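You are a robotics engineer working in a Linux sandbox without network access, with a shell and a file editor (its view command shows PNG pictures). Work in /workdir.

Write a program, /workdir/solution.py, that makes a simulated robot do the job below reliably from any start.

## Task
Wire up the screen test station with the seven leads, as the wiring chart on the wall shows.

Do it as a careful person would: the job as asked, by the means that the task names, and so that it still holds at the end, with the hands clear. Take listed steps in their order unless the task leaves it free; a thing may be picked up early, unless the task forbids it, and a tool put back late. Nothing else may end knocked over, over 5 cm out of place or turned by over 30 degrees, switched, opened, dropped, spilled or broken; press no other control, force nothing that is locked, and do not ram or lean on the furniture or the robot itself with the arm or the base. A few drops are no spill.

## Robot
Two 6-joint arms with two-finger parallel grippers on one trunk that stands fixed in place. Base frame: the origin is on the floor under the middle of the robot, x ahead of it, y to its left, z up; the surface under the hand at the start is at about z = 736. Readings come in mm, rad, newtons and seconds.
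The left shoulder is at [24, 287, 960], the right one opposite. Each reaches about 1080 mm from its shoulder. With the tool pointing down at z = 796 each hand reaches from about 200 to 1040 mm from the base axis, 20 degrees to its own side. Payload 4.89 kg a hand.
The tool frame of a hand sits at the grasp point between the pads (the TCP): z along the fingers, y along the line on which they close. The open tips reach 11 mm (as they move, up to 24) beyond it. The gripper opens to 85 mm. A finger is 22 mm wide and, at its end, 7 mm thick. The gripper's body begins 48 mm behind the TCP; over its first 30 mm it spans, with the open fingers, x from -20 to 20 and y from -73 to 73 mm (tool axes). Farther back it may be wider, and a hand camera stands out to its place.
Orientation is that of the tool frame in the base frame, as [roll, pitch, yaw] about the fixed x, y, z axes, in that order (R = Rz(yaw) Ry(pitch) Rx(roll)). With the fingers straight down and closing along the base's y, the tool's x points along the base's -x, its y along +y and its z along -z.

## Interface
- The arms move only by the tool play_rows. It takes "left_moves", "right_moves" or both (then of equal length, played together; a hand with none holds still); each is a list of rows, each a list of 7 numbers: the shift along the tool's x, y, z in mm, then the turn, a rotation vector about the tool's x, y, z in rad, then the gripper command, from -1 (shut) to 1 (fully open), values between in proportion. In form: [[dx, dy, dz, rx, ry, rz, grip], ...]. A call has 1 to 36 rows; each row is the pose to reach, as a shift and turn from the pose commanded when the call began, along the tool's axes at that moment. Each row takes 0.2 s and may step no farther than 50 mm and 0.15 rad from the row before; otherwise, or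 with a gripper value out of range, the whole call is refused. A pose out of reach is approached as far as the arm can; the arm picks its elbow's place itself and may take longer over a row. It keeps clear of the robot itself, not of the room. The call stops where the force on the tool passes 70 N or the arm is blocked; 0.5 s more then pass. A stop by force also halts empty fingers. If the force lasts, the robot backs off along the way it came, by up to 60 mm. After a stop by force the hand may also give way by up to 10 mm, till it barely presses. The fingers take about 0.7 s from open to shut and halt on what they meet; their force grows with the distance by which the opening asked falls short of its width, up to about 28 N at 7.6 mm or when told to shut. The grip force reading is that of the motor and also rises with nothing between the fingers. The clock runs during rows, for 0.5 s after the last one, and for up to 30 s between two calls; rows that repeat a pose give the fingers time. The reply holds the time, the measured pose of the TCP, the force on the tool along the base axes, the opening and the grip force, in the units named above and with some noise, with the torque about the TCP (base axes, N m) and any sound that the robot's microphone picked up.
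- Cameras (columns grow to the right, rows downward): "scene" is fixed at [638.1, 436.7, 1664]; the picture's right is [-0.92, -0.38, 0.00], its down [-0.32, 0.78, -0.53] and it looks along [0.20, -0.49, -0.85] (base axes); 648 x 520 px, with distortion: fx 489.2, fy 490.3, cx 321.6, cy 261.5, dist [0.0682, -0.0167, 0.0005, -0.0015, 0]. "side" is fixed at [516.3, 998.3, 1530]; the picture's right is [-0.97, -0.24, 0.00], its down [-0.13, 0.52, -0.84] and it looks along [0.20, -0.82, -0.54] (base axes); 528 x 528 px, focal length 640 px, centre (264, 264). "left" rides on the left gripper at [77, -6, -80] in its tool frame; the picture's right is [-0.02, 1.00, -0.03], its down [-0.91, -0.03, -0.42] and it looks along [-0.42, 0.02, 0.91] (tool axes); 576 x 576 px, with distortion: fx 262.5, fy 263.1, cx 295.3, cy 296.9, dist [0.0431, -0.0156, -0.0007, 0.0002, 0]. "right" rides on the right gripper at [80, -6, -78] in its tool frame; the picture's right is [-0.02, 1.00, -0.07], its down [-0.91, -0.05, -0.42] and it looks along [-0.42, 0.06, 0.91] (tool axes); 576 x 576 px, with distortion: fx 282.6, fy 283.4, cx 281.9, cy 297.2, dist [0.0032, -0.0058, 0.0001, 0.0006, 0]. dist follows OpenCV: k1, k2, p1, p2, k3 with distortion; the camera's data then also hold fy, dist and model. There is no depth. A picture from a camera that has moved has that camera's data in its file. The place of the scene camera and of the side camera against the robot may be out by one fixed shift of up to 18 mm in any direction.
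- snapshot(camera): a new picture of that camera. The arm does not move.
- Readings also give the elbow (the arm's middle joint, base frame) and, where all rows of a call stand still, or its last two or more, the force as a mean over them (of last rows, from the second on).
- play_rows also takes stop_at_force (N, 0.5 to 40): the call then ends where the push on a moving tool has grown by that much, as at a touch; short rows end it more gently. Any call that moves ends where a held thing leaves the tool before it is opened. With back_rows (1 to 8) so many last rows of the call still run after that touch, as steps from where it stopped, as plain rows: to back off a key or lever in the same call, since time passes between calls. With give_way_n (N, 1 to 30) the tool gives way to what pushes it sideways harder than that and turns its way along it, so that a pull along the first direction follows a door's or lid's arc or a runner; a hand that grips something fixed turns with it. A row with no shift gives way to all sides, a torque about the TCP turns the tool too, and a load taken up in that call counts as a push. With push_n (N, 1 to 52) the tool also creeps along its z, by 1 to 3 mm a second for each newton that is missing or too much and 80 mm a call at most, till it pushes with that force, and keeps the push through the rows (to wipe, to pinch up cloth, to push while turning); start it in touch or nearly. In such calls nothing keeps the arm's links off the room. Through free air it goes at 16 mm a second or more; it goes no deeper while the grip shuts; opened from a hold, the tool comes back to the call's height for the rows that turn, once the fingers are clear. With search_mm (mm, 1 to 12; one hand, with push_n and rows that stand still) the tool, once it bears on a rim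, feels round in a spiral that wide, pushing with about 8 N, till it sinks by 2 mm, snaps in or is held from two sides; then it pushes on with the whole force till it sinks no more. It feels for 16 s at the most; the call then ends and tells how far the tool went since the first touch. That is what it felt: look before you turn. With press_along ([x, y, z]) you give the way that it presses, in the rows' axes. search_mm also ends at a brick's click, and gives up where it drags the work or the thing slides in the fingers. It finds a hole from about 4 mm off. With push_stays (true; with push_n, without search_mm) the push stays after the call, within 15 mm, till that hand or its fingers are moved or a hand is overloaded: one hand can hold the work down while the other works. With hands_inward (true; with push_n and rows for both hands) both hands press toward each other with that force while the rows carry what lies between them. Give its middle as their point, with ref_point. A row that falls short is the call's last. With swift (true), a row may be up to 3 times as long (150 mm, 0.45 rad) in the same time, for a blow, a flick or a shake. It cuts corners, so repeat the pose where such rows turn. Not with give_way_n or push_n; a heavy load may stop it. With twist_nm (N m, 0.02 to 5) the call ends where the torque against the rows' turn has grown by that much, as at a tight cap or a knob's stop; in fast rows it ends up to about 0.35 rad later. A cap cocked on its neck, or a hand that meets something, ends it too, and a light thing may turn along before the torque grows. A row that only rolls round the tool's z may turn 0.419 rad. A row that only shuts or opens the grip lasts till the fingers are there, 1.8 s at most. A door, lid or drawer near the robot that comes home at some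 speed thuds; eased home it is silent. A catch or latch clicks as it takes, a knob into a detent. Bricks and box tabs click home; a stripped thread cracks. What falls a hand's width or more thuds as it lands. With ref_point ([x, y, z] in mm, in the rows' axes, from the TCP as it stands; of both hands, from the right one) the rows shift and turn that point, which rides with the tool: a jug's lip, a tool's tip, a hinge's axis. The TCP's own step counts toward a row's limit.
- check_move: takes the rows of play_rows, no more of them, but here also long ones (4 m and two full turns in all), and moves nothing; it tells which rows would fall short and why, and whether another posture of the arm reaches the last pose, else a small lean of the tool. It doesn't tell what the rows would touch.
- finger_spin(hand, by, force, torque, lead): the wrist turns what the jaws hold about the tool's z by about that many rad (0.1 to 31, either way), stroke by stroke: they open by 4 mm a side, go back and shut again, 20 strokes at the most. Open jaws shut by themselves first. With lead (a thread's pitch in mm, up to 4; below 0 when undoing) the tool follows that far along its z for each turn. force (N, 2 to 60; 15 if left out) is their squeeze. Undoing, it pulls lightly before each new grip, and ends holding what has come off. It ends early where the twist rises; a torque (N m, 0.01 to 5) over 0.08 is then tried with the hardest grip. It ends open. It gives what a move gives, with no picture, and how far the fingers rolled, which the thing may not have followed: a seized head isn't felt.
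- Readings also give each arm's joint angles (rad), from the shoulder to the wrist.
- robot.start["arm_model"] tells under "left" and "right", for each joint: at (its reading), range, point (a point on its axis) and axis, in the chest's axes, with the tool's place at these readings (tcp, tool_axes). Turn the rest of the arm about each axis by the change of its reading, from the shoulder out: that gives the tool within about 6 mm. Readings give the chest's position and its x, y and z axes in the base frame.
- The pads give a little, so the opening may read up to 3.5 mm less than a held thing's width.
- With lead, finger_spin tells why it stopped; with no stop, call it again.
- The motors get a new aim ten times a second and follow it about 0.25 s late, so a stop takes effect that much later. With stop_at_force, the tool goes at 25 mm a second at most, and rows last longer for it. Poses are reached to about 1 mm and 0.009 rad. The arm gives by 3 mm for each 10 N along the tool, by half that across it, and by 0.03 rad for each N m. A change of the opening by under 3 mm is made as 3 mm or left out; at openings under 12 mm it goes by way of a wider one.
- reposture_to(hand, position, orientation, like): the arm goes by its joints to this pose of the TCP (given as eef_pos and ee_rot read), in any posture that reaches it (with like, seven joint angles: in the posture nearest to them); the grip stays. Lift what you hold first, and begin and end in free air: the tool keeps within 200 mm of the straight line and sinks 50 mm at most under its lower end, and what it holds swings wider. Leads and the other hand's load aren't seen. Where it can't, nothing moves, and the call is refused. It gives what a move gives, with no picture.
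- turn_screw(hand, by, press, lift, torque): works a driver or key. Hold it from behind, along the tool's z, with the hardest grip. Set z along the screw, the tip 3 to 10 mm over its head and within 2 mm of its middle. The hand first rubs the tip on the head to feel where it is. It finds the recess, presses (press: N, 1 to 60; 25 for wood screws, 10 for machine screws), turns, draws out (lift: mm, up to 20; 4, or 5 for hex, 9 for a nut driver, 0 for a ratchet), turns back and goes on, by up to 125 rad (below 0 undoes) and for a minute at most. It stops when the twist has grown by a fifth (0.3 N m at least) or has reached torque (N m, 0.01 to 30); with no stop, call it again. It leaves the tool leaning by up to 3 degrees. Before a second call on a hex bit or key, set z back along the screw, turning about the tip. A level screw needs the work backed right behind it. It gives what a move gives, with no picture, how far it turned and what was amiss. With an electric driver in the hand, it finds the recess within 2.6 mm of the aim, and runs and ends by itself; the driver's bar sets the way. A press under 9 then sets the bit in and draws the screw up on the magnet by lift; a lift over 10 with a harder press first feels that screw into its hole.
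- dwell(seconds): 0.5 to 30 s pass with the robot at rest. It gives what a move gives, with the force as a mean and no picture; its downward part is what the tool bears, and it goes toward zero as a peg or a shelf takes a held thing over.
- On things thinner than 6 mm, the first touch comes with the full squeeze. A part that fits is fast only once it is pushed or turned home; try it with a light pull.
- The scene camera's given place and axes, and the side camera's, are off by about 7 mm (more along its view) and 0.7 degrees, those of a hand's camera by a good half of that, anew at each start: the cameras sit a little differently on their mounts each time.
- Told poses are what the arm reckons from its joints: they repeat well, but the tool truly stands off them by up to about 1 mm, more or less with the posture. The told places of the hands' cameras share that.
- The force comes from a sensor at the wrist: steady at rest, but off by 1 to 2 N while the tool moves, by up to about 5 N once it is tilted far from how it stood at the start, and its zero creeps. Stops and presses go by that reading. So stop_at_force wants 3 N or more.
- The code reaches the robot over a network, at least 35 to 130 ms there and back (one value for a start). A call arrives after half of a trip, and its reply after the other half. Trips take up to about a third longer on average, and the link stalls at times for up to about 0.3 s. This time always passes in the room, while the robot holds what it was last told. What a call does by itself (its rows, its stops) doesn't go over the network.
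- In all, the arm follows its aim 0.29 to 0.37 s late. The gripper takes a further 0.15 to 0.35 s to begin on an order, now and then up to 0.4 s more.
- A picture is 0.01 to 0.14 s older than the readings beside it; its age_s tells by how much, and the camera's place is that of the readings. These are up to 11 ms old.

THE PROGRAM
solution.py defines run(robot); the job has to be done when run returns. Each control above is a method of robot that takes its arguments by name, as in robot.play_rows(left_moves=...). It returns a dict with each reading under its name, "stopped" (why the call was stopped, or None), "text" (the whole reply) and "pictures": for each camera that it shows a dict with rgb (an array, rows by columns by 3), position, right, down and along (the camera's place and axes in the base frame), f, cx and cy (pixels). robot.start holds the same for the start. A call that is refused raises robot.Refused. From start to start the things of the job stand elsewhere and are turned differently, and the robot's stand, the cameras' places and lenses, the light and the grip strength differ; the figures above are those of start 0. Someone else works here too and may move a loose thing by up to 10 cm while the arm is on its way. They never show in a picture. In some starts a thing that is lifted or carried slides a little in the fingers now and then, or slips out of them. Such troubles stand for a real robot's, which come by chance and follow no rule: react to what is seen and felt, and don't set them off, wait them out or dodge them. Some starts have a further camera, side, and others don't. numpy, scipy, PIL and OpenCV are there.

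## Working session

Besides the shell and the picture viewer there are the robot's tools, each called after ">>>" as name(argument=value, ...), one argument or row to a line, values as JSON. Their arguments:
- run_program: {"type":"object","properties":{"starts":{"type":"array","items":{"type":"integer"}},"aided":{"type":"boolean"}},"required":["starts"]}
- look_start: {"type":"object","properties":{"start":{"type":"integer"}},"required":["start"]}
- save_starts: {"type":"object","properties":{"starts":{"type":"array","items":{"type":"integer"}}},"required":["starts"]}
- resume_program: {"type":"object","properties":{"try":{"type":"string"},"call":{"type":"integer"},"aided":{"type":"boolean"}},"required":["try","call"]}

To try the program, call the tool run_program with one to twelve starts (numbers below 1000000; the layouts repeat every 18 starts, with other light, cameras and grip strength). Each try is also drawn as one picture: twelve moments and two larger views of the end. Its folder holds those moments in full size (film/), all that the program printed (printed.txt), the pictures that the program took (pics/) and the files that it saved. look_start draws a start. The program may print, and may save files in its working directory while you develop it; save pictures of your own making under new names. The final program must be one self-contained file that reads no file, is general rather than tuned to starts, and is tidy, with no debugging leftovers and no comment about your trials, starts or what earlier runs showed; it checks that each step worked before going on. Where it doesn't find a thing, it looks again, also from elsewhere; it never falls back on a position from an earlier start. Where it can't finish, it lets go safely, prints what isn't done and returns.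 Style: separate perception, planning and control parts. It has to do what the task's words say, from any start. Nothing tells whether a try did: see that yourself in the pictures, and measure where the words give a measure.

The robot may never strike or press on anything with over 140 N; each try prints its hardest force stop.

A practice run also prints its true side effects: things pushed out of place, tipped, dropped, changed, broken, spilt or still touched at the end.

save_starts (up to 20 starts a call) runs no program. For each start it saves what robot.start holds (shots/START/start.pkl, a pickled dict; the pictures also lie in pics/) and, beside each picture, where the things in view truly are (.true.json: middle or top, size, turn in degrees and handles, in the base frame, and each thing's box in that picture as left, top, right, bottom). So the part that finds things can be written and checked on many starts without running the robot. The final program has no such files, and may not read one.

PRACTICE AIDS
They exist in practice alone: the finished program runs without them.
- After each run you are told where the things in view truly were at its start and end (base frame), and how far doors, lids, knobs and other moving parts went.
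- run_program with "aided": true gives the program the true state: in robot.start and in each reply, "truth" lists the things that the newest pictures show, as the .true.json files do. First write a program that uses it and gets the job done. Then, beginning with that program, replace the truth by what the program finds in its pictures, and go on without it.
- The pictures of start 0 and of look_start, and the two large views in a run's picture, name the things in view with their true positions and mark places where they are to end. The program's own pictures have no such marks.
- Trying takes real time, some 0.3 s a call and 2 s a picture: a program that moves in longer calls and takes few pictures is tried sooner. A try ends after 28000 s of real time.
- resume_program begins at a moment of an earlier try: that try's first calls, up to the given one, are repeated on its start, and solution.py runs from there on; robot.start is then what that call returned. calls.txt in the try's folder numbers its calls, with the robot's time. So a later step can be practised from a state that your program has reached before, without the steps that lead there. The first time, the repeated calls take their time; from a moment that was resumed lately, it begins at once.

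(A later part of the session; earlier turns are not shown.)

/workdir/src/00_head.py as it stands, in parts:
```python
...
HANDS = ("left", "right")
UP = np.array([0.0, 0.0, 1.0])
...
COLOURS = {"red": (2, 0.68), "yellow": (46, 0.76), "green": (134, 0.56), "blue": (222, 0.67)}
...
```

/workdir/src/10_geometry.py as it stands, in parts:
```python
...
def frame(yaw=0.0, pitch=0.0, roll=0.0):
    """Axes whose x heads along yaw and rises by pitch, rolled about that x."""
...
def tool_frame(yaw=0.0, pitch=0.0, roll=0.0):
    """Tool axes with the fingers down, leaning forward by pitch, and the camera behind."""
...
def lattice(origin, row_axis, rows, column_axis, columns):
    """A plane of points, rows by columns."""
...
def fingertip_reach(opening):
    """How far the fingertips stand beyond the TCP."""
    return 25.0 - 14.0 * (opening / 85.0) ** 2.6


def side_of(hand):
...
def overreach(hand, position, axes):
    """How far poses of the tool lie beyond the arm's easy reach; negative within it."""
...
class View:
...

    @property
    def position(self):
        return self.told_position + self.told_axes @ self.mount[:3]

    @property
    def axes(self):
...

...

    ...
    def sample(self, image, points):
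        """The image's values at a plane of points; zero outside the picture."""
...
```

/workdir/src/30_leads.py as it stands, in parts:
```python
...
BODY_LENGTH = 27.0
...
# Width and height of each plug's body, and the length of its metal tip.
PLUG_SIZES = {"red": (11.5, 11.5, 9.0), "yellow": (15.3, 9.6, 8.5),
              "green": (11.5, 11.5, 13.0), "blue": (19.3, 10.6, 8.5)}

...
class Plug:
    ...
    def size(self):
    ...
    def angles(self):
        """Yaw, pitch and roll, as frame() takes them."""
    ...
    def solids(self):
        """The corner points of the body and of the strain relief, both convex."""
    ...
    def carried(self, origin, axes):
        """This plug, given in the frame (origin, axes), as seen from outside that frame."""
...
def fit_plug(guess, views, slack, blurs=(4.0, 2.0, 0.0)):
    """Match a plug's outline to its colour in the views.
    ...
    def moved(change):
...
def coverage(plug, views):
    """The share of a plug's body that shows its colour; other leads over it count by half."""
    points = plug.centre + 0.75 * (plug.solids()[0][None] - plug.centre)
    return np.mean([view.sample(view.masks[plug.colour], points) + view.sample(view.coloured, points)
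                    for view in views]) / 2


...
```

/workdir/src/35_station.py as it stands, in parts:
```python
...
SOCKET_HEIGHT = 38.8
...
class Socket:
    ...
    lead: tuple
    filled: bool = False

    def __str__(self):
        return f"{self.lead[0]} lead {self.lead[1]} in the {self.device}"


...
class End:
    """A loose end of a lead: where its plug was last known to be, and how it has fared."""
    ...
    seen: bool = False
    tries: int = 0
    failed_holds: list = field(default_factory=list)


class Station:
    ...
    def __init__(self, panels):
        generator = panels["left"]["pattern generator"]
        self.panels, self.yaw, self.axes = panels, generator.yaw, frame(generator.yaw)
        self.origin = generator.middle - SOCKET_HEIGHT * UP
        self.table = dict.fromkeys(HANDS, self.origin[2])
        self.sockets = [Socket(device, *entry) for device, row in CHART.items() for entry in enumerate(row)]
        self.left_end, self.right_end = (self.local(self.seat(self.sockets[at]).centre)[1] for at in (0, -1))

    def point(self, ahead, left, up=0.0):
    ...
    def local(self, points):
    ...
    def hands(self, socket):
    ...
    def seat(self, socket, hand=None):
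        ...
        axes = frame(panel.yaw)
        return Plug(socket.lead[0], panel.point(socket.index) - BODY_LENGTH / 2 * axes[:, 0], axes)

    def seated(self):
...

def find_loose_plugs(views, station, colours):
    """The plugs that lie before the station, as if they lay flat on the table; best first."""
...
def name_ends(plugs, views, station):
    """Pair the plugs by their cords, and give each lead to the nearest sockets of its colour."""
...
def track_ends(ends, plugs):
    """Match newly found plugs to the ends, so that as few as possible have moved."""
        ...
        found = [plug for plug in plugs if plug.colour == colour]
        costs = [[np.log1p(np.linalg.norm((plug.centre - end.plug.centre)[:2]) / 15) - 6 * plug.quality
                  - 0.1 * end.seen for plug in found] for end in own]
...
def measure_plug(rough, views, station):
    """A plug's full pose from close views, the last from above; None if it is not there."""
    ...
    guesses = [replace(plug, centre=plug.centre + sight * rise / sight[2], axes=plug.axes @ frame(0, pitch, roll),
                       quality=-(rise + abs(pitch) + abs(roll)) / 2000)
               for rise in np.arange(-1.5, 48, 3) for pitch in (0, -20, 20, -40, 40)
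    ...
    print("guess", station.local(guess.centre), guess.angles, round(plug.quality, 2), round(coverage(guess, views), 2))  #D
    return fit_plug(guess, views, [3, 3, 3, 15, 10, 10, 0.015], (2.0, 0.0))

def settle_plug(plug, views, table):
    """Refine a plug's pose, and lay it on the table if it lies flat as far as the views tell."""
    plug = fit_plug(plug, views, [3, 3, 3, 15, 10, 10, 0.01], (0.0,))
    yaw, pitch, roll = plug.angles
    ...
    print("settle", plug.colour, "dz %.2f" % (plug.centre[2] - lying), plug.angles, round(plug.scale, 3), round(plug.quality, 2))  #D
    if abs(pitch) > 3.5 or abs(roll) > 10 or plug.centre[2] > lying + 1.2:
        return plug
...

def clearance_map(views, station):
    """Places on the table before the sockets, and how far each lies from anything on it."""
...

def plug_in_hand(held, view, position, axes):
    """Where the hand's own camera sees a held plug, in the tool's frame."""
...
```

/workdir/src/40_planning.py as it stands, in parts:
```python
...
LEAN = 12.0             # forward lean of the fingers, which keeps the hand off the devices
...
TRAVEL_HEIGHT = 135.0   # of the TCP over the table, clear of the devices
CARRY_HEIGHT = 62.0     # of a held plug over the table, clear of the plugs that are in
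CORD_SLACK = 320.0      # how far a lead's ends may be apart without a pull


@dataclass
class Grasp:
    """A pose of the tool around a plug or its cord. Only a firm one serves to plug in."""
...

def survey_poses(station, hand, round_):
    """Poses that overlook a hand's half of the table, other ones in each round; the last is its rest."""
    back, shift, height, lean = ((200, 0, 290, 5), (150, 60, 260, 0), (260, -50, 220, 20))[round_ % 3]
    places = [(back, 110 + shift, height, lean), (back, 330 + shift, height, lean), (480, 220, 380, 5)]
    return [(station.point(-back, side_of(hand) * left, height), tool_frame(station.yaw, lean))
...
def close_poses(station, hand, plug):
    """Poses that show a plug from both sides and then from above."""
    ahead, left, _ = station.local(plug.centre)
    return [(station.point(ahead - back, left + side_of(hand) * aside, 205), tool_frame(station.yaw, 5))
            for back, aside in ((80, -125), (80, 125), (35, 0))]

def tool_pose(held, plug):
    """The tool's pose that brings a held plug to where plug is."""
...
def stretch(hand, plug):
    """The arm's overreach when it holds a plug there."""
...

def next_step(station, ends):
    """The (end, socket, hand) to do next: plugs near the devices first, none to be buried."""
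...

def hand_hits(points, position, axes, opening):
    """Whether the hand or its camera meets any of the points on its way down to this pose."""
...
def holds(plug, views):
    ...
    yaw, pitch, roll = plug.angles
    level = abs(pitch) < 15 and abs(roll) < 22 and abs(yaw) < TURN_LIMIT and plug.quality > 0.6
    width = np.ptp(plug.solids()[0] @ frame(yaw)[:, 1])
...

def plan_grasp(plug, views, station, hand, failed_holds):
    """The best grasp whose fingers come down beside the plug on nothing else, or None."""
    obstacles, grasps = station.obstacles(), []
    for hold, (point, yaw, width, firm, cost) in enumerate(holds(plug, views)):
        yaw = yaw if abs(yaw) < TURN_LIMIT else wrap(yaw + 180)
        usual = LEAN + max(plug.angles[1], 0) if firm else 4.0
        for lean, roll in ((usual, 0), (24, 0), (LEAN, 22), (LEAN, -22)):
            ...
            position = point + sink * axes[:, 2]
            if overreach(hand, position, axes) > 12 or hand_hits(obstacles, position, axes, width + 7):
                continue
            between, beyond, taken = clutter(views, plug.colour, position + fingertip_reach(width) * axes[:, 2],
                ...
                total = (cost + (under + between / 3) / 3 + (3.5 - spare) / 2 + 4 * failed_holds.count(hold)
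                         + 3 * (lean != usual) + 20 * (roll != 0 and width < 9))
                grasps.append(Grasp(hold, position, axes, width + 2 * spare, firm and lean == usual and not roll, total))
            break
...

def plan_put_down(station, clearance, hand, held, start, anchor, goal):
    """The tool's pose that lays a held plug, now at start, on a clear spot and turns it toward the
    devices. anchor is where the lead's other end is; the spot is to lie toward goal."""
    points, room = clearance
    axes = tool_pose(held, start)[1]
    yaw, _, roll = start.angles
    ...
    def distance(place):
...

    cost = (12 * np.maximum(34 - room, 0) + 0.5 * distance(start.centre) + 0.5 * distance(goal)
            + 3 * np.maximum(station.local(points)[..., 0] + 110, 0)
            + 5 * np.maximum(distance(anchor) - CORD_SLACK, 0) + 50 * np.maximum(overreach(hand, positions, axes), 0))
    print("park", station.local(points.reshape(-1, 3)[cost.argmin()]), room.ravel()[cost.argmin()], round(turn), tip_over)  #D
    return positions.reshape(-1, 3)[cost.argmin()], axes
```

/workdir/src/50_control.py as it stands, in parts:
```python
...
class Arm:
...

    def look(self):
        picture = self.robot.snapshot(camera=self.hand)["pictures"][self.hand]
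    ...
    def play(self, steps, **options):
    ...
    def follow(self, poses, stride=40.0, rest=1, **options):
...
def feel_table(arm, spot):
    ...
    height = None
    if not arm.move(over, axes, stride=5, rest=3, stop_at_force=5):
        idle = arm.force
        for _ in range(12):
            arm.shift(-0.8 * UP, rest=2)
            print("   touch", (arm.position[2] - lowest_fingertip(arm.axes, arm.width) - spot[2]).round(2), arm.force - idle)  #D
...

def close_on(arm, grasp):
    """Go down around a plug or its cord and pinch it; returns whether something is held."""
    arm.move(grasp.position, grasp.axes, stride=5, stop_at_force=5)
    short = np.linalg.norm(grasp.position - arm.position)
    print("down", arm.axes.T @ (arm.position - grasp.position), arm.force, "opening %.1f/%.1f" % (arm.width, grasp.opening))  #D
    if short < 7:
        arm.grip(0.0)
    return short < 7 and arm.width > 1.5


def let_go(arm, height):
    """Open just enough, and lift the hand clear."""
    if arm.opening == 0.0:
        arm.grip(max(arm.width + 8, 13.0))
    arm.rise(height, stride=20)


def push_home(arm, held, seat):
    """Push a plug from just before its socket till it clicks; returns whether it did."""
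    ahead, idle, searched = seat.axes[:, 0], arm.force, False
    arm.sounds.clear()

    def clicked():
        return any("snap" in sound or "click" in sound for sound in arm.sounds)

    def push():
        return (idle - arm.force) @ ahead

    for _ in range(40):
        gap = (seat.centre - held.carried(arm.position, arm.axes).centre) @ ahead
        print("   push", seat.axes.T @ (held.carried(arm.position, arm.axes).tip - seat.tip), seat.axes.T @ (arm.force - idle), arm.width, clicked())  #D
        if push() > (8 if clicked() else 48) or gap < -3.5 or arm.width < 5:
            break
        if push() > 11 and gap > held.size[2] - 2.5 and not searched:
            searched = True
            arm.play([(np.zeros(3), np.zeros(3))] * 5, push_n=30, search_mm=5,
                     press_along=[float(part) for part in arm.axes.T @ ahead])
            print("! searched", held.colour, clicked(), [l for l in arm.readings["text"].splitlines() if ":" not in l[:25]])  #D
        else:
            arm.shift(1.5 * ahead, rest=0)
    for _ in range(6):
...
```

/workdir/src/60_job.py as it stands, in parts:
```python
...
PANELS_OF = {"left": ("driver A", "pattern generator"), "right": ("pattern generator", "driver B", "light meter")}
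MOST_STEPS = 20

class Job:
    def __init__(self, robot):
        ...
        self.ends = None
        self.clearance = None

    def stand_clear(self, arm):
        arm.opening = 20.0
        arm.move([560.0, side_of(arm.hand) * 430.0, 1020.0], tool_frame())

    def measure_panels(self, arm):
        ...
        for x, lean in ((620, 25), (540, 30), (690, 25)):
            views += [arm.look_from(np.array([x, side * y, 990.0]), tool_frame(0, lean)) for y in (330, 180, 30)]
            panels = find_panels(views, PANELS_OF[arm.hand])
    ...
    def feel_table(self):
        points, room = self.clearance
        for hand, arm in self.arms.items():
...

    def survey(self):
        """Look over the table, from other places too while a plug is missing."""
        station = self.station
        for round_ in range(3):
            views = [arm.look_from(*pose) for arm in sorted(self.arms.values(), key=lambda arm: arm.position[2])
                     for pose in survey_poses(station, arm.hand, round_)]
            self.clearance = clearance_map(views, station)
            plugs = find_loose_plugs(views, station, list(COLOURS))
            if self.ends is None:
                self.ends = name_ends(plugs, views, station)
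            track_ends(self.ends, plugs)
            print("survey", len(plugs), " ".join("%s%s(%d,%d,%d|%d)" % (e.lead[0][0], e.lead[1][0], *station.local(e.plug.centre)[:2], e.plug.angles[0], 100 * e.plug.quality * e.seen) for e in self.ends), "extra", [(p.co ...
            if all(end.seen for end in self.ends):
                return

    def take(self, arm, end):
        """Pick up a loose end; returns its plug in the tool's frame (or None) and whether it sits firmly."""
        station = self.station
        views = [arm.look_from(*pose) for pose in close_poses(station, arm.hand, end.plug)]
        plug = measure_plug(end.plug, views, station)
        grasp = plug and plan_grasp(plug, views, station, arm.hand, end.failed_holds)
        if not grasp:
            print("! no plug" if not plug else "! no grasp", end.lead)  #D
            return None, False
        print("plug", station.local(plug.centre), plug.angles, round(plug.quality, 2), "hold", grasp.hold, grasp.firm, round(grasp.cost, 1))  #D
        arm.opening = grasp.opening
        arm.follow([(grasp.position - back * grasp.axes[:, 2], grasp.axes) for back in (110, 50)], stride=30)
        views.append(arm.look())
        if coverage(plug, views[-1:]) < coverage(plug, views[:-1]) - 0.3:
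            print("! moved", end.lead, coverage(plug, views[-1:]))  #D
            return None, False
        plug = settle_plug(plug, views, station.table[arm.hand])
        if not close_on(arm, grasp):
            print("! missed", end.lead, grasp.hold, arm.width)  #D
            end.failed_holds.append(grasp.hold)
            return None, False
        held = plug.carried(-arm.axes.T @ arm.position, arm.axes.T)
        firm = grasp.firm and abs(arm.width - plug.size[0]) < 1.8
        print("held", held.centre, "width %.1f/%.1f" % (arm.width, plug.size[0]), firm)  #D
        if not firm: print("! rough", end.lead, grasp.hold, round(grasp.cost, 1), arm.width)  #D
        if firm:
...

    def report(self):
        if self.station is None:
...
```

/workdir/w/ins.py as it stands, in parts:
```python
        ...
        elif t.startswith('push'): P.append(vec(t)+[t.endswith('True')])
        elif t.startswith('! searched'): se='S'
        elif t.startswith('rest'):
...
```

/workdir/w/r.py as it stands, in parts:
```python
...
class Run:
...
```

```bash
cd /workdir; cat > w/ed.py <<'E'
def sub(p,*pairs):
    p='/workdir/src/'+p; s=open(p).read()
    for a,b in zip(pairs[::2],pairs[1::2]):
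        assert s.count(a)==1,(p,s.count(a),a)
        s=s.replace(a,b)
    open(p,'w').write(s)
def cut(p,a,b,new):
    p='/workdir/src/'+p; s=open(p).read(); i=s.index(a); j=s.index(b,i) if b else len(s)
    open(p,'w').write(s[:i]+new+s[j:])
E
cd w; python3 - <<'E'
from ed import *
sub('10_geometry.py','25.0 - 14.0 *','24.3 - 13.3 *')
sub('30_leads.py','''{"red": (11.5, 11.5, 9.0), "yellow": (15.3, 9.6, 8.5),
              "green": (11.5, 11.5, 13.0), "blue": (19.3, 10.6, 8.5)}''','''{"red": (11.6, 11.6, 9.0), "yellow": (15.6, 9.6, 8.5),
              "green": (11.6, 11.6, 13.0), "blue": (19.3, 10.6, 8.5)}''',
'''    """The share of a plug's body that shows its colour; other leads over it count by half."""
    points = plug.centre + 0.75 * (plug.solids()[0][None] - plug.centre)
    return np.mean([view.sample(view.masks[plug.colour], points) + view.sample(view.coloured, points)
                    for view in views]) / 2
''','''    """The share of a plug's body that shows its colour; what hides it counts in part."""
    points = plug.centre + 0.75 * (plug.solids()[0][None] - plug.centre)
    own, coloured, clear = np.hstack([[view.sample(image, points)[0] for image in
                                       (view.masks[plug.colour], view.coloured, view.clear)] for view in views])
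    return np.mean(np.maximum((own + coloured) / 2, 0.75 * (1 - clear)))
''')
sub('35_station.py','''    filled: bool = False
''','''    filled: bool = False
    home_gap: float = None
    presses: int = 0
''','''    tries: int = 0
''','''    tries: int = 0
    clearings: int = 0
''','''        self.panels, self.yaw, self.axes = panels, generator.yaw, frame(generator.yaw)
''','''        self.panels, self.scale = panels, generator.scale
        self.yaw, self.axes = generator.yaw, frame(generator.yaw)
''','''panel.point(socket.index) - BODY_LENGTH / 2 * axes[:, 0], axes)''','''panel.point(socket.index) - self.scale * BODY_LENGTH / 2 * axes[:, 0],
                    axes, self.scale)

    def lane(self, socket):
        """How far to the left a socket lies."""
        return self.local(self.seat(socket).centre)[1]

    def sockets_of(self, lead):
        return [socket for socket in self.sockets if socket.lead == lead]''',
'''(self.local(self.seat(self.sockets[at]).centre)[1] for at in (0, -1))''','self.lane(self.sockets[0]), self.lane(self.sockets[-1])',
'- 6 * plug.quality','- 10 * plug.quality',
'''quality=-(rise + abs(pitch) + abs(roll)) / 2000)''','''scale=station.scale, quality=-(rise + abs(pitch) + abs(roll)) / 2000)''',
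'[3, 3, 3, 15, 10, 10, 0.015]','[3, 3, 3, 15, 10, 10, 0.002]','[3, 3, 3, 15, 10, 10, 0.01]','[3, 3, 3, 15, 10, 10, 0.002]',
'abs(roll) > 10 or','abs(roll) > 15 or',
'''def find_loose_plugs(''','''def seat_gap(views, seat):
    """How far a plug stands out from its seat; infinite if it is not there."""
    views = sorted(views, key=lambda view: np.linalg.norm(view.position - seat.centre))[:2]
    plug = fit_plug(seat, views, [6, 1.5, 0.3, 1, 3, 10, 1e-3], (2.0, 0.0))
    gap = (seat.along(BODY_LENGTH / 2) - plug.along(BODY_LENGTH / 2)) @ seat.axes[:, 0]
    return gap if gap > -5 and coverage(plug, views) > 0.6 else np.inf


def find_loose_plugs(''')
cut('35_station.py','def clearance_map','def plug_in_hand','''def table_map(views, station, colour=None):
    """Places on the table before the sockets, how far each lies from anything on it, and
    whether a lead of another colour lies between it and the robot."""
    cell = 2.0
    points = lattice(station.origin, station.axes[:, 0], np.arange(-460, -20, cell),
                     station.axes[:, 1], np.arange(station.right_end - 100, station.left_end + 60, cell))
    busy = np.max([view.sample(view.busy * view.clear, points) for view in views], axis=0)
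    foreign = np.max([view.sample(view.coloured - view.masks.get(colour, 0), points) for view in views], axis=0)
    free = np.pad(busy[1:-1, 1:-1] < 0.5, 1).astype(np.uint8)
    return (points, cell * cv2.distanceTransform(free, cv2.DIST_L2, 5),
            ndimage.maximum_filter1d(np.cumsum(foreign > 0.5, axis=0) > 1, 15, axis=1))


''')
sub('40_planning.py','''CORD_SLACK = 320.0      # how far a lead's ends may be apart without a pull
''','''CORD_SLACK = 320.0      # how far a lead's ends may be apart without a pull
LOOP_DEPTH = 255.0      # how far from the devices a plugged lead may hang
WALL_ROOM = 70.0        # how far the wrist may pass the last socket toward the side wall
''','(back, 330 + shift, height, lean), (480, 220, 380, 5)]','(back, 330 + shift, height, lean), (480, 260, 380, 5)]',
'''    return [(station.point(ahead - back, left + side_of(hand) * aside, 205), tool_frame(station.yaw, 5))
            for back, aside in ((80, -125), (80, 125), (35, 0))]''','''    return [(station.point(ahead - back, max(left + side_of(hand) * aside, station.right_end - WALL_ROOM), 205),
             tool_frame(station.yaw, 5)) for back, aside in ((115, -120), (115, 120), (35, 0))]''')
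cut('40_planning.py','def next_step','def hand_hits','''def under_loop(station, lead, point):
    """Whether a point lies on the patch of table that a lead hangs over once it is plugged in."""
    lanes = [station.lane(socket) for socket in station.sockets_of(lead)]
    ahead, left, _ = station.local(point)
    return np.hypot(ahead / LOOP_DEPTH, (left - np.mean(lanes)) / (np.ptp(lanes) / 2 + 35)) < 1


def next_step(station, ends):
    """The end to take next and its socket, or None for a socket if it is to be laid out of the way.

    Leads go in one by one, the narrowest loop first, so that each comes to lie on the earlier ones.
    Before that, the plugs that those would bury are moved.
    """
    seen = [end for end in ends if end.seen]

    def turn(lead):
        return (min(end.tries for end in seen if end.lead == lead) // 4, sum(end.lead == lead for end in ends),
                np.ptp([station.lane(socket) for socket in station.sockets_of(lead)]))

    leads = sorted({end.lead for end in seen}, key=turn)
    buried = [end for end in seen if end.clearings < 3
              and not any(socket.filled for socket in station.sockets_of(end.lead))
              and any(under_loop(station, lead, end.plug.centre) for lead in leads[:leads.index(end.lead)])]
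    if buried:
        return min(buried, key=lambda end: (end.clearings, station.local(end.plug.centre)[0])), None

    def cost(step):
        end, socket = step
        total = 70.0 * end.tries
        for mate in (mate for mate in seen if mate.lead == end.lead and mate is not end):
            across = end.plug.axes[:, 1] + mate.plug.axes[:, 1] + station.axes[:, 1]
            crossed = ((end.plug.centre - mate.plug.centre) @ across > 0) != (socket is station.sockets_of(end.lead)[0])
            ahead, left, _ = station.local(mate.plug.centre)
            total += 300 * crossed - min(abs(left - station.lane(socket)), 150) + 0.5 * ahead
        return total

    return min(((end, socket) for end in seen if end.lead == leads[0]
                for socket in station.sockets_of(end.lead) if not socket.filled), key=cost, default=None)


def best_hand(station, plug, socket=None):
    """The hand that best reaches a plug, and its socket too if it can."""
    def cost(hand):
        if socket is None or hand not in station.hands(socket):
            return 1000 * (stretch(hand, plug) > 0) + 500 + stretch(hand, plug)
        worst = max(stretch(hand, plug), stretch(hand, station.seat(socket, hand)))
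        return 1000 * (stretch(hand, plug) > 0) + 500 * (worst > 0) + worst

    return min(HANDS, key=cost)


''')
sub('40_planning.py','abs(pitch) < 15 and','-25 < pitch < 15 and',
'usual = LEAN + max(plug.angles[1], 0) if firm else 4.0','usual = max(LEAN + plug.angles[1], 0) if firm else 4.0',
'def plan_grasp(plug, views, station, hand, failed_holds):','def plan_grasp(plug, views, station, hand, failed_holds, others):',
'''    obstacles, grasps = station.obstacles(), []
''','''    obstacles, grasps = station.obstacles(), []
    tips = np.reshape([other.along(along) + side * (other.size[0] / 2 - 3) * other.axes[:, 1]
                       for other in others for along in (16, 21) for side in (-1, 1)], (-1, 3))
''','''            if overreach(hand, position, axes) > 12 or hand_hits(obstacles, position, axes, width + 7):
''','''            if (overreach(hand, position, axes) > 12 or hand_hits(obstacles, position, axes, width + 7)
                    or station.local(position - 242 * axes[:, 2])[1] < station.right_end - WALL_ROOM - 15):
''','''+ 20 * (roll != 0 and width < 9))''','''+ 20 * (roll != 0 and width < 9)
                         + 6 * hand_hits(tips, position, axes, width + 2 * spare))''',
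'''def plan_put_down(station, clearance, hand, held, start, anchor, goal):
    """The tool's pose that lays a held plug, now at start, on a clear spot and turns it toward the
    devices. anchor is where the lead's other end is; the spot is to lie toward goal."""
    points, room = clearance
''','''def plan_put_down(station, views, hand, held, start, anchor, socket):
    """The tool's pose that lays a held plug, now at start, on a clear spot, turned toward the devices:
    toward its socket, or out of all loops' way without one. anchor is the lead's other end."""
    points, room, hemmed = table_map(views, station, held.colour)
''','''    cost = (12 * np.maximum(34 - room, 0) + 0.5 * distance(start.centre) + 0.5 * distance(goal)
            + 3 * np.maximum(station.local(points)[..., 0] + 110, 0)
            + 5 * np.maximum(distance(anchor) - CORD_SLACK, 0) + 50 * np.maximum(overreach(hand, positions, axes), 0))
''','''    ahead, left, _ = np.moveaxis(station.local(points), -1, 0)
    cost = (8 * np.maximum(32 - room, 0) + 5 * np.maximum(distance(anchor) - CORD_SLACK, 0)
            + 50 * np.maximum(overreach(hand, positions, axes), 0))
    if socket:
        cost += (0.6 * distance(start.centre) + 3 * np.maximum(ahead + 100, 0)
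                 + (0.3 if hand in station.hands(socket) else 1.0) * np.abs(left - station.lane(socket)))
    else:
        lane = station.local(start.centre)[1]
        lane += 20 * np.sign(lane - station.local(anchor)[1])
        cost += np.abs(left - lane) - 0.7 * ahead + 8 * np.maximum(ahead + LOOP_DEPTH + 40, 0) + 70 * hemmed
''')
cut('50_control.py','def close_on',None,'''def close_on(arm, grasp):
    """Go down around a plug or its cord and pinch it; returns whether something is held."""
    arm.move(grasp.position, grasp.axes, stride=5, stop_at_force=5)
    short = np.linalg.norm(grasp.position - arm.position)
    print("down", arm.axes.T @ (arm.position - grasp.position), arm.force, "opening %.1f/%.1f" % (arm.width, grasp.opening))  #D
    if short < 4.5:
        arm.grip(0.0)
    return arm.holding


def carry(arm, poses):
    """Move a held lead gently, and ease off where it snags; returns whether it arrived."""
    if not arm.follow(poses, stride=15, stop_at_force=7):
        return arm.holding
    print("! carry stopped", arm.readings["stopped"][:70], arm.force, arm.width)  #D
    for _ in range(4):
        if np.linalg.norm(arm.force) > 3:
            arm.shift(6 * arm.force / np.linalg.norm(arm.force))
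    return False


def let_go(arm, obstacles, height):
    """Open as widely as there is room, so that no springy cord stays in the fingers, and rise."""
    for widest, level in ((34.0, arm.position[2] + 32), (66.0, height)):
        least = max(arm.width + 8 * (arm.opening == 0.0), 13.0)
        arm.grip(next((opening for opening in np.arange(widest, least, -4)
                       if not hand_hits(obstacles, arm.position, arm.axes, opening)), least))
        arm.rise(level, stride=15)


def push_home(arm, held, seat):
    """Push a held plug along its socket till it clicks; returns whether it is home."""
    ahead, idle = seat.axes[:, 0], arm.force
    searches, extra = 2, 2
    arm.sounds.clear()
    for _ in range(50):
        error = seat.axes.T @ (seat.tip - held.carried(arm.position, arm.axes).tip)
        push, clicked = (idle - arm.force) @ ahead, any("snap" in sound or "click" in sound for sound in arm.sounds)
        print("   push", -error, seat.axes.T @ (arm.force - idle), arm.width, clicked)  #D
        extra -= clicked
        if extra < 0 or push > (48 if error[0] > 1 else 36) or error[0] < -4 or not arm.holding:
            break
        if push > 11 and error[0] > held.size[2] - 2.5 and searches and not clicked:
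            searches -= 1
            arm.play([(np.zeros(3), np.zeros(3))] * 5, push_n=30, search_mm=5,
                     press_along=[float(part) for part in arm.axes.T @ ahead])
            print("searched", held.colour, [l for l in arm.readings["text"].splitlines() if "first touch" in l])  #D
        else:
            steer = 0.6 * (error[0] > held.size[2] + 1.5 and push < 2)
            arm.shift(seat.axes @ [1.5, *steer * error[1:]], rest=0)
    for _ in range(6):
        if (idle - arm.force) @ ahead > 3:
            arm.shift(-min(0.3 * (idle - arm.force) @ ahead, 6.0) * ahead, rest=0)
    print("   rest", seat.axes.T @ (held.carried(arm.position, arm.axes).tip - seat.tip), seat.axes.T @ (arm.force - idle))  #D
    if not clicked: print("! no click", held.colour, error, push)  #D
    return clicked or (abs(error[0]) < 1.5 and push > 36)
''')
sub('50_control.py','''    def look(self):''','''    @property
    def holding(self):
        return self.opening == 0.0 and self.width > 1.5

    def look(self):''',
'''    if not arm.move(over, axes, stride=5, rest=3, stop_at_force=5):''','''    if not arm.move(over, axes, stride=5, stop_at_force=5):''',
'arm.shift(-0.8 * UP, rest=2)','arm.shift(-1.5 * UP)','range(12)','range(8)')
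sub('60_job.py','MOST_STEPS = 20','MOST_STEPS = 34','[560.0, side_of(arm.hand) * 430.0, 1020.0]','[450.0, side_of(arm.hand) * 290.0, 1040.0]',
'(330, 180, 30)','(280, 150, 20)','points, room = self.clearance','points, room, _ = table_map(self.views, self.station)','self.clearance = None','self.views = []\n        self.proud = []')
cut('60_job.py','    def survey','    def report','''    def survey(self):
        """Look over the table and the sockets, from other places too while something is amiss."""
        station = self.station
        doubts = {socket: np.inf for socket in station.sockets if socket.filled}
        for round_ in range(3):
            self.views = [arm.look_from(*pose) for arm in sorted(self.arms.values(), key=lambda arm: arm.position[2])
                          for pose in survey_poses(station, arm.hand, round_)]
            doubts = {socket: seat_gap(self.views, station.seat(socket)) for socket in doubts}
            print("gaps", " ".join("%s%s%.1f" % (s.lead[0][0], s.device[0], g) for s, g in doubts.items()))  #D
            for socket, gap in doubts.items():
                if socket.home_gap is None:
                    socket.home_gap = np.clip(gap, -0.7, 0.8 + socket.presses)
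            doubts = {socket: gap for socket, gap in doubts.items() if gap > socket.home_gap + 1.5}
            if doubts: print("! doubts", round_, [(str(s), round(g, 1)) for s, g in doubts.items()])  #D
            for socket in [socket for socket, gap in doubts.items() if round_ and gap > station.seat(socket).size[2]]:
                del doubts[socket]
                socket.filled = False
                self.ends.append(End(socket.lead, station.seat(socket)))
            self.proud = [(socket, gap) for socket, gap in doubts.items()]
            plugs = [plug for plug in find_loose_plugs(self.views, station, list(COLOURS))
                     if plug.quality > 0.62 - 0.06 * round_]
            if self.ends is None:
                self.ends = name_ends(plugs, self.views, station)
            track_ends(self.ends, plugs)
            print("FILLED", "".join(str(int(s.filled)) for s in station.sockets))  #D
            print("survey", len(plugs), " ".join("%s%s(%d,%d,%d|%d)" % (e.lead[0][0], e.lead[1][0], *station.local(e.plug.centre)[:2], e.plug.angles[0], 100 * e.plug.quality * e.seen) for e in self.ends), "extra", [(p.colour, station.local(p.centre)[:2], round(p.quality, 2)) for p in plugs if all(e.plug is not p for e in self.ends)])  #D
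            if all(end.seen for end in self.ends) and (round_ or not doubts):
                return

    def take(self, arm, end):
        """Pick up a loose end; returns its plug in the tool's frame (or None) and whether it sits firmly."""
        station = self.station
        views = [arm.look_from(*pose) for pose in close_poses(station, arm.hand, end.plug)]
        plug = measure_plug(end.plug, views, station)
        others = [other.plug for other in self.ends if other.seen and plug
                  and np.linalg.norm((other.plug.centre - plug.centre)[:2]) > 8 and other is not end]
        grasp = plug and plan_grasp(plug, views, station, arm.hand, end.failed_holds, others)
        if not grasp:
            print("! no plug" if not plug else "! no grasp", end.lead)  #D
            return None, False
        print("plug", station.local(plug.centre), plug.angles, round(plug.quality, 2), "hold", grasp.hold, grasp.firm, round(grasp.cost, 1))  #D
        hover(arm, grasp)
        views.append(arm.look())
        if coverage(plug, views[-1:]) < min(coverage(plug, views[:-1]) - 0.3, 0.55):
            print("! moved", end.lead, coverage(plug, views[-1:]))  #D
            return None, False
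        plug = settle_plug(plug, views, station.table[arm.hand])
        if not close_on(arm, grasp):
            print("! missed", end.lead, grasp.hold, arm.width)  #D
            end.failed_holds.append(grasp.hold)
            return None, False
        held = plug.carried(-arm.axes.T @ arm.position, arm.axes.T)
        firm = grasp.firm and abs(arm.width - plug.size[0]) < 1.5
        print("held", held.centre, "width %.1f/%.1f" % (arm.width, plug.size[0]), firm)  #D
        if grasp.cost > 7 or firm != grasp.firm: print("! rough", end.lead, grasp.hold, round(grasp.cost, 1), arm.width)  #D
        if firm:
            pitch = np.degrees(np.arcsin(-held.axes[2, 0]))
            held = replace(held, centre=held.centre * [1, 0, 1], axes=tool_frame() @ frame(0, pitch))
        return held, firm

    def lift(self, arm, held, firm):
        """Draw a held plug out from under what may lie over it, and raise it; returns whether that went well."""
        station, plug = self.station, held.carried(arm.position, arm.axes)
        out = np.zeros(3) if firm else -35 * plug.axes[:, 0] * [1, 1, 0] * (plug.axes[0, 0] > 0.2)
        if any(np.linalg.norm((seated.centre - plug.along(10))[:2]) < 45 for seated in station.seated()):
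            out -= max(station.local(plug.tip + out)[0] + 50, 0) * station.axes[:, 0]
        ahead, _, height = station.local(plug.centre + out)
        up = out + arm.axes[:, 2] * (CARRY_HEIGHT - height) / arm.axes[2, 2]
        back = up - max(ahead + 60, 0) * station.axes[:, 0]
        return carry(arm, [(arm.position + shift, arm.axes) for shift in (3 * UP, out + 4 * UP, up, back)])

    def plug_in(self, arm, held, socket):
        """Bring a firmly held plug from the table into its socket; returns whether it is home."""
        seat = self.station.seat(socket, arm.hand)
        first = plug_in_hand(held, arm.look(), arm.position, arm.axes)
        position, axes = tool_pose(held, seat)
        before = -(held.size[2] + 5) * seat.axes[:, 0]
        over = (CARRY_HEIGHT - SOCKET_HEIGHT) * UP - 55 * seat.axes[:, 0]
        way = [(position + shift, axes) for shift in (over, (over + before) / 2 * [1, 1, 0], before)]
        if not (self.lift(arm, held, True) and carry(arm, way)):
            return False
        now = plug_in_hand(held, arm.look(), arm.position, arm.axes)
        print("inhand", first.tip - held.tip, round(first.quality, 2), now.tip - held.tip, round(now.quality, 2), arm.width)  #D
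        if np.linalg.norm(now.tip - first.tip) > 2.5: print("! slid", str(socket), now.tip - first.tip)  #D
        if np.linalg.norm(now.tip - first.tip) > 4:
            return False
        arm.move(position + before, axes)
        if push_home(arm, held, seat):
            return True
        carry(arm, [(arm.position + before, arm.axes)])
        return False

    def put_down(self, arm, held, end, socket):
        """Lay a held plug where it can be taken well."""
        station = self.station
        others = [other.plug for other in self.ends if other.lead == end.lead and other is not end]
        others += [station.seat(twin) for twin in station.sockets_of(end.lead) if twin.filled]
        position, axes = plan_put_down(station, self.views, arm.hand, held, held.carried(arm.position, arm.axes),
                                       others[0].centre, socket)
        if carry(arm, [(np.append(position[:2], arm.position[2]), axes)]):
            end.failed_holds.clear()
        if arm.holding:
            arm.shift((position[2] - arm.position[2]) * UP, stride=5, stop_at_force=4)

    def attempt(self, end, socket):
        """Plug one end in, or lay it where the next attempt has it easier, or out of the way."""
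        station, obstacles = self.station, self.station.obstacles()
        end.tries, end.clearings = end.tries + bool(socket), end.clearings + (not socket)
        arm = self.arms[best_hand(station, end.plug, socket)]
        print("STEP", end.lead, station.local(end.plug.centre), "->", socket and socket.device, arm.hand)  #D
        held, firm = self.take(arm, end)
        if (firm and socket and arm.hand in station.hands(socket) and stretch(arm.hand, station.seat(socket)) < 10
                and self.plug_in(arm, held, socket)):
            socket.filled, socket.home_gap = True, None
            self.ends.remove(end)
        elif held:
            if arm.holding:
                self.lift(arm, held, firm)
            if arm.holding:
                self.put_down(arm, held, end, socket)
            end.plug = held.carried(arm.position, arm.axes)
        let_go(arm, obstacles, station.origin[2] + TRAVEL_HEIGHT)

    def press_again(self, socket, gap):
        """Push a plug back in that has come part of the way out."""
        station = self.station
        arm = self.arms[best_hand(station, station.seat(socket), socket)]
        print("! STEP press", str(socket), gap, arm.hand)  #D
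        seat = station.seat(socket, arm.hand)
        plug, axes = replace(seat, centre=seat.along(-gap)), seat.axes @ tool_frame(0, LEAN)
        grasp = Grasp(0, plug.along(-4) + (6 - fingertip_reach(30)) * axes[:, 2], axes, 30.0, True, 0.0)
        socket.filled, socket.home_gap, socket.presses = False, None, socket.presses + 1
        hover(arm, grasp)
        if close_on(arm, grasp):
            push_home(arm, plug.carried(-arm.axes.T @ arm.position, arm.axes.T), seat)
        let_go(arm, station.obstacles(), station.origin[2] + TRAVEL_HEIGHT)
        socket.filled = True

    def work(self):
        for arm in self.arms.values():
            self.stand_clear(arm)
        self.find_station()
        if self.station is None:
            return
        print("EXACT", ({h: a.mount.tolist() for h, a in self.arms.items()}, {h: {n: (p.middle.tolist(), float(p.yaw), float(p.scale)) for n, p in P.items()} for h, P in self.station.panels.items()}))  #D
        self.survey()
        self.feel_table()
        for _ in range(MOST_STEPS):
            step = next_step(self.station, self.ends)
            if self.proud:
                self.press_again(*self.proud[0])
            elif step:
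                self.attempt(*step)
            else:
                print("! steps", _)  #D
                return
            self.survey()

''')
sub('50_control.py','def close_on(','''def hover(arm, grasp):
    """Bring the open fingers over a grasp."""
    arm.opening = grasp.opening
    arm.follow([(grasp.position - back * grasp.axes[:, 2], grasp.axes) for back in (110, 50)], stride=30)


def close_on(''')
E
cd ..; sed -i "s/'! searched'/'searched'/" w/ins.py; python3 w/build.py dev; cat > w/t8.py <<'E'
from r import *
for d in ('8/0','8/1','8/2','8/4'):
    R=Run(d); st=R.st; n=R.find('survey')[0][0]
    V=[R.view(k) for k in R.before(n,6)]
    sol.print=lambda *a:None
    pl=[p for p in find_loose_plugs(V,st,list(COLOURS)) if p.quality>.62]; ends=name_ends(pl,V,st); track_ends(ends,pl)
    o=[]
    while (s:=next_step(st,ends)):
        e,k=s; h=best_hand(st,e.plug,k); t='%s%s%s%s'%(e.lead[0][0],e.lead[1][0],st.local(e.plug.centre)[:2].astype(int),h[0])
        if k: k.filled=True; ends.remove(e); t+='>%d'%st.lane(k)
        else:
            ax=tool_frame(e.plug.angles[0],12); pos=e.plug.centre+22*UP; held=e.plug.carried(-ax.T@pos,ax.T)
            m=[x for x in ends if x.lead==e.lead and x is not e][0]
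            e.plug=held.carried(*plan_put_down(st,V,h,held,e.plug,m.plug.centre,None)); t+='=>%s'%st.local(e.plug.centre)[:2].astype(int)
        o.append(t)
    print(d,' '.join(o)); print(seat_gap(V,st.seat(st.sockets[0])))
E
python3 w/t8.py
```

```text
8/0 rB[-129 -134]r=>[-295 -147] rB[-122 -108]r=>[-295  -83] gm[-118 -252]r=>[-305 -273] rA[-116  203]l=>[-295  230] gm[ -83 -238]r=>[-325 -217] rA[-82 123]l=>[-300  104] yA[-49  69]l>200 yA[-72  42]l>118 yB[ -48 -380]r>-201 yB[-146 -307]r>-79 bA[-46 278]l>79 bA[-40 304]l>239 bB[-111  -44]r>-240 bB[-52  -2]r>-39 gm[-325 -217]r>-118 gm[-305 -273]r>-355 rA[-295  230]l>279 rA[-300  104]l>39 rB[-295 -147]r>-280 rB[-295  -83]r>0
inf
8/1 gm[-167 -206]r=>[-338 -185] rB[-126 -131]r=>[-313 -111] rA[-107  169]l=>[-316  190] gm[ -95 -244]r=>[-356 -263] rA[-90 124]l=>[-346  104] bB[-88 -71]r=>[-326  -91] rB[ -80 -197]r=>[-332 -217] yA[-111   63]l>200 yA[-108   21]l>117 yB[ -51 -373]r>-201 yB[ -80 -369]r>-78 bA[-81 259]l>78 bA[-105  324]l>239 bB[-90 -42]r>-39 bB[-326  -91]r>-240 gm[-338 -185]r>-117 gm[-356 -263]r>-355 rA[-316  190]l>278 rA[-346  104]r>39 rB[-313 -111]r>0 rB[-332 -217]r>-280
inf
8/2 rB[-182 -167]r=>[-296 -188] rB[-156 -120]r=>[-394 -100] bB[-93 -76]r=>[-394  -96] gm[ -51 -114]r=>[-297 -172] gm[ -49 -160]r=>[-297 -172] rA[-23 205]l=>[-296  171] rA[  0 151]l=>[-296  131] yA[-100   31]l>200 yA[-184   26]l>116 yB[-105 -264]r>-77 yB[-129 -376]r>-200 bA[-150  295]l>77 bA[-152  350]l>239 bB[-94 -31]l>-38 bB[-394  -96]r>-239 gm[-297 -172]r>-354 gm[-297 -172]r>-116 rA[-296  171]l>278 rA[-296  131]l>38 rB[-296 -188]r>-277 rB[-394 -100]l>0
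inf
8/4 gm[-206 -145]r=>[-295 -117] gm[-126 -254]r=>[-295 -299] rB[-118 -123]r=>[-296 -103] bB[-82 -66]r=>[-295  -87] rA[-59 164]l=>[-295  144] rB[ -57 -181]r=>[-385 -201] rA[-34 165]l=>[-296  184] yA[-106   77]l>200 yA[-107   63]l>117 yB[-204 -335]r>-78 yB[-181 -373]r>-201 bA[-24 261]l>78 bA[-80 289]l>239 bB[-59 -27]r>-39 bB[-295  -87]r>-240 gm[-295 -299]r>-355 gm[-295 -117]r>-117 rA[-295  144]l>39 rA[-296  184]l>279 rB[-296 -103]r>0 rB[-385 -201]r>-279
inf
```

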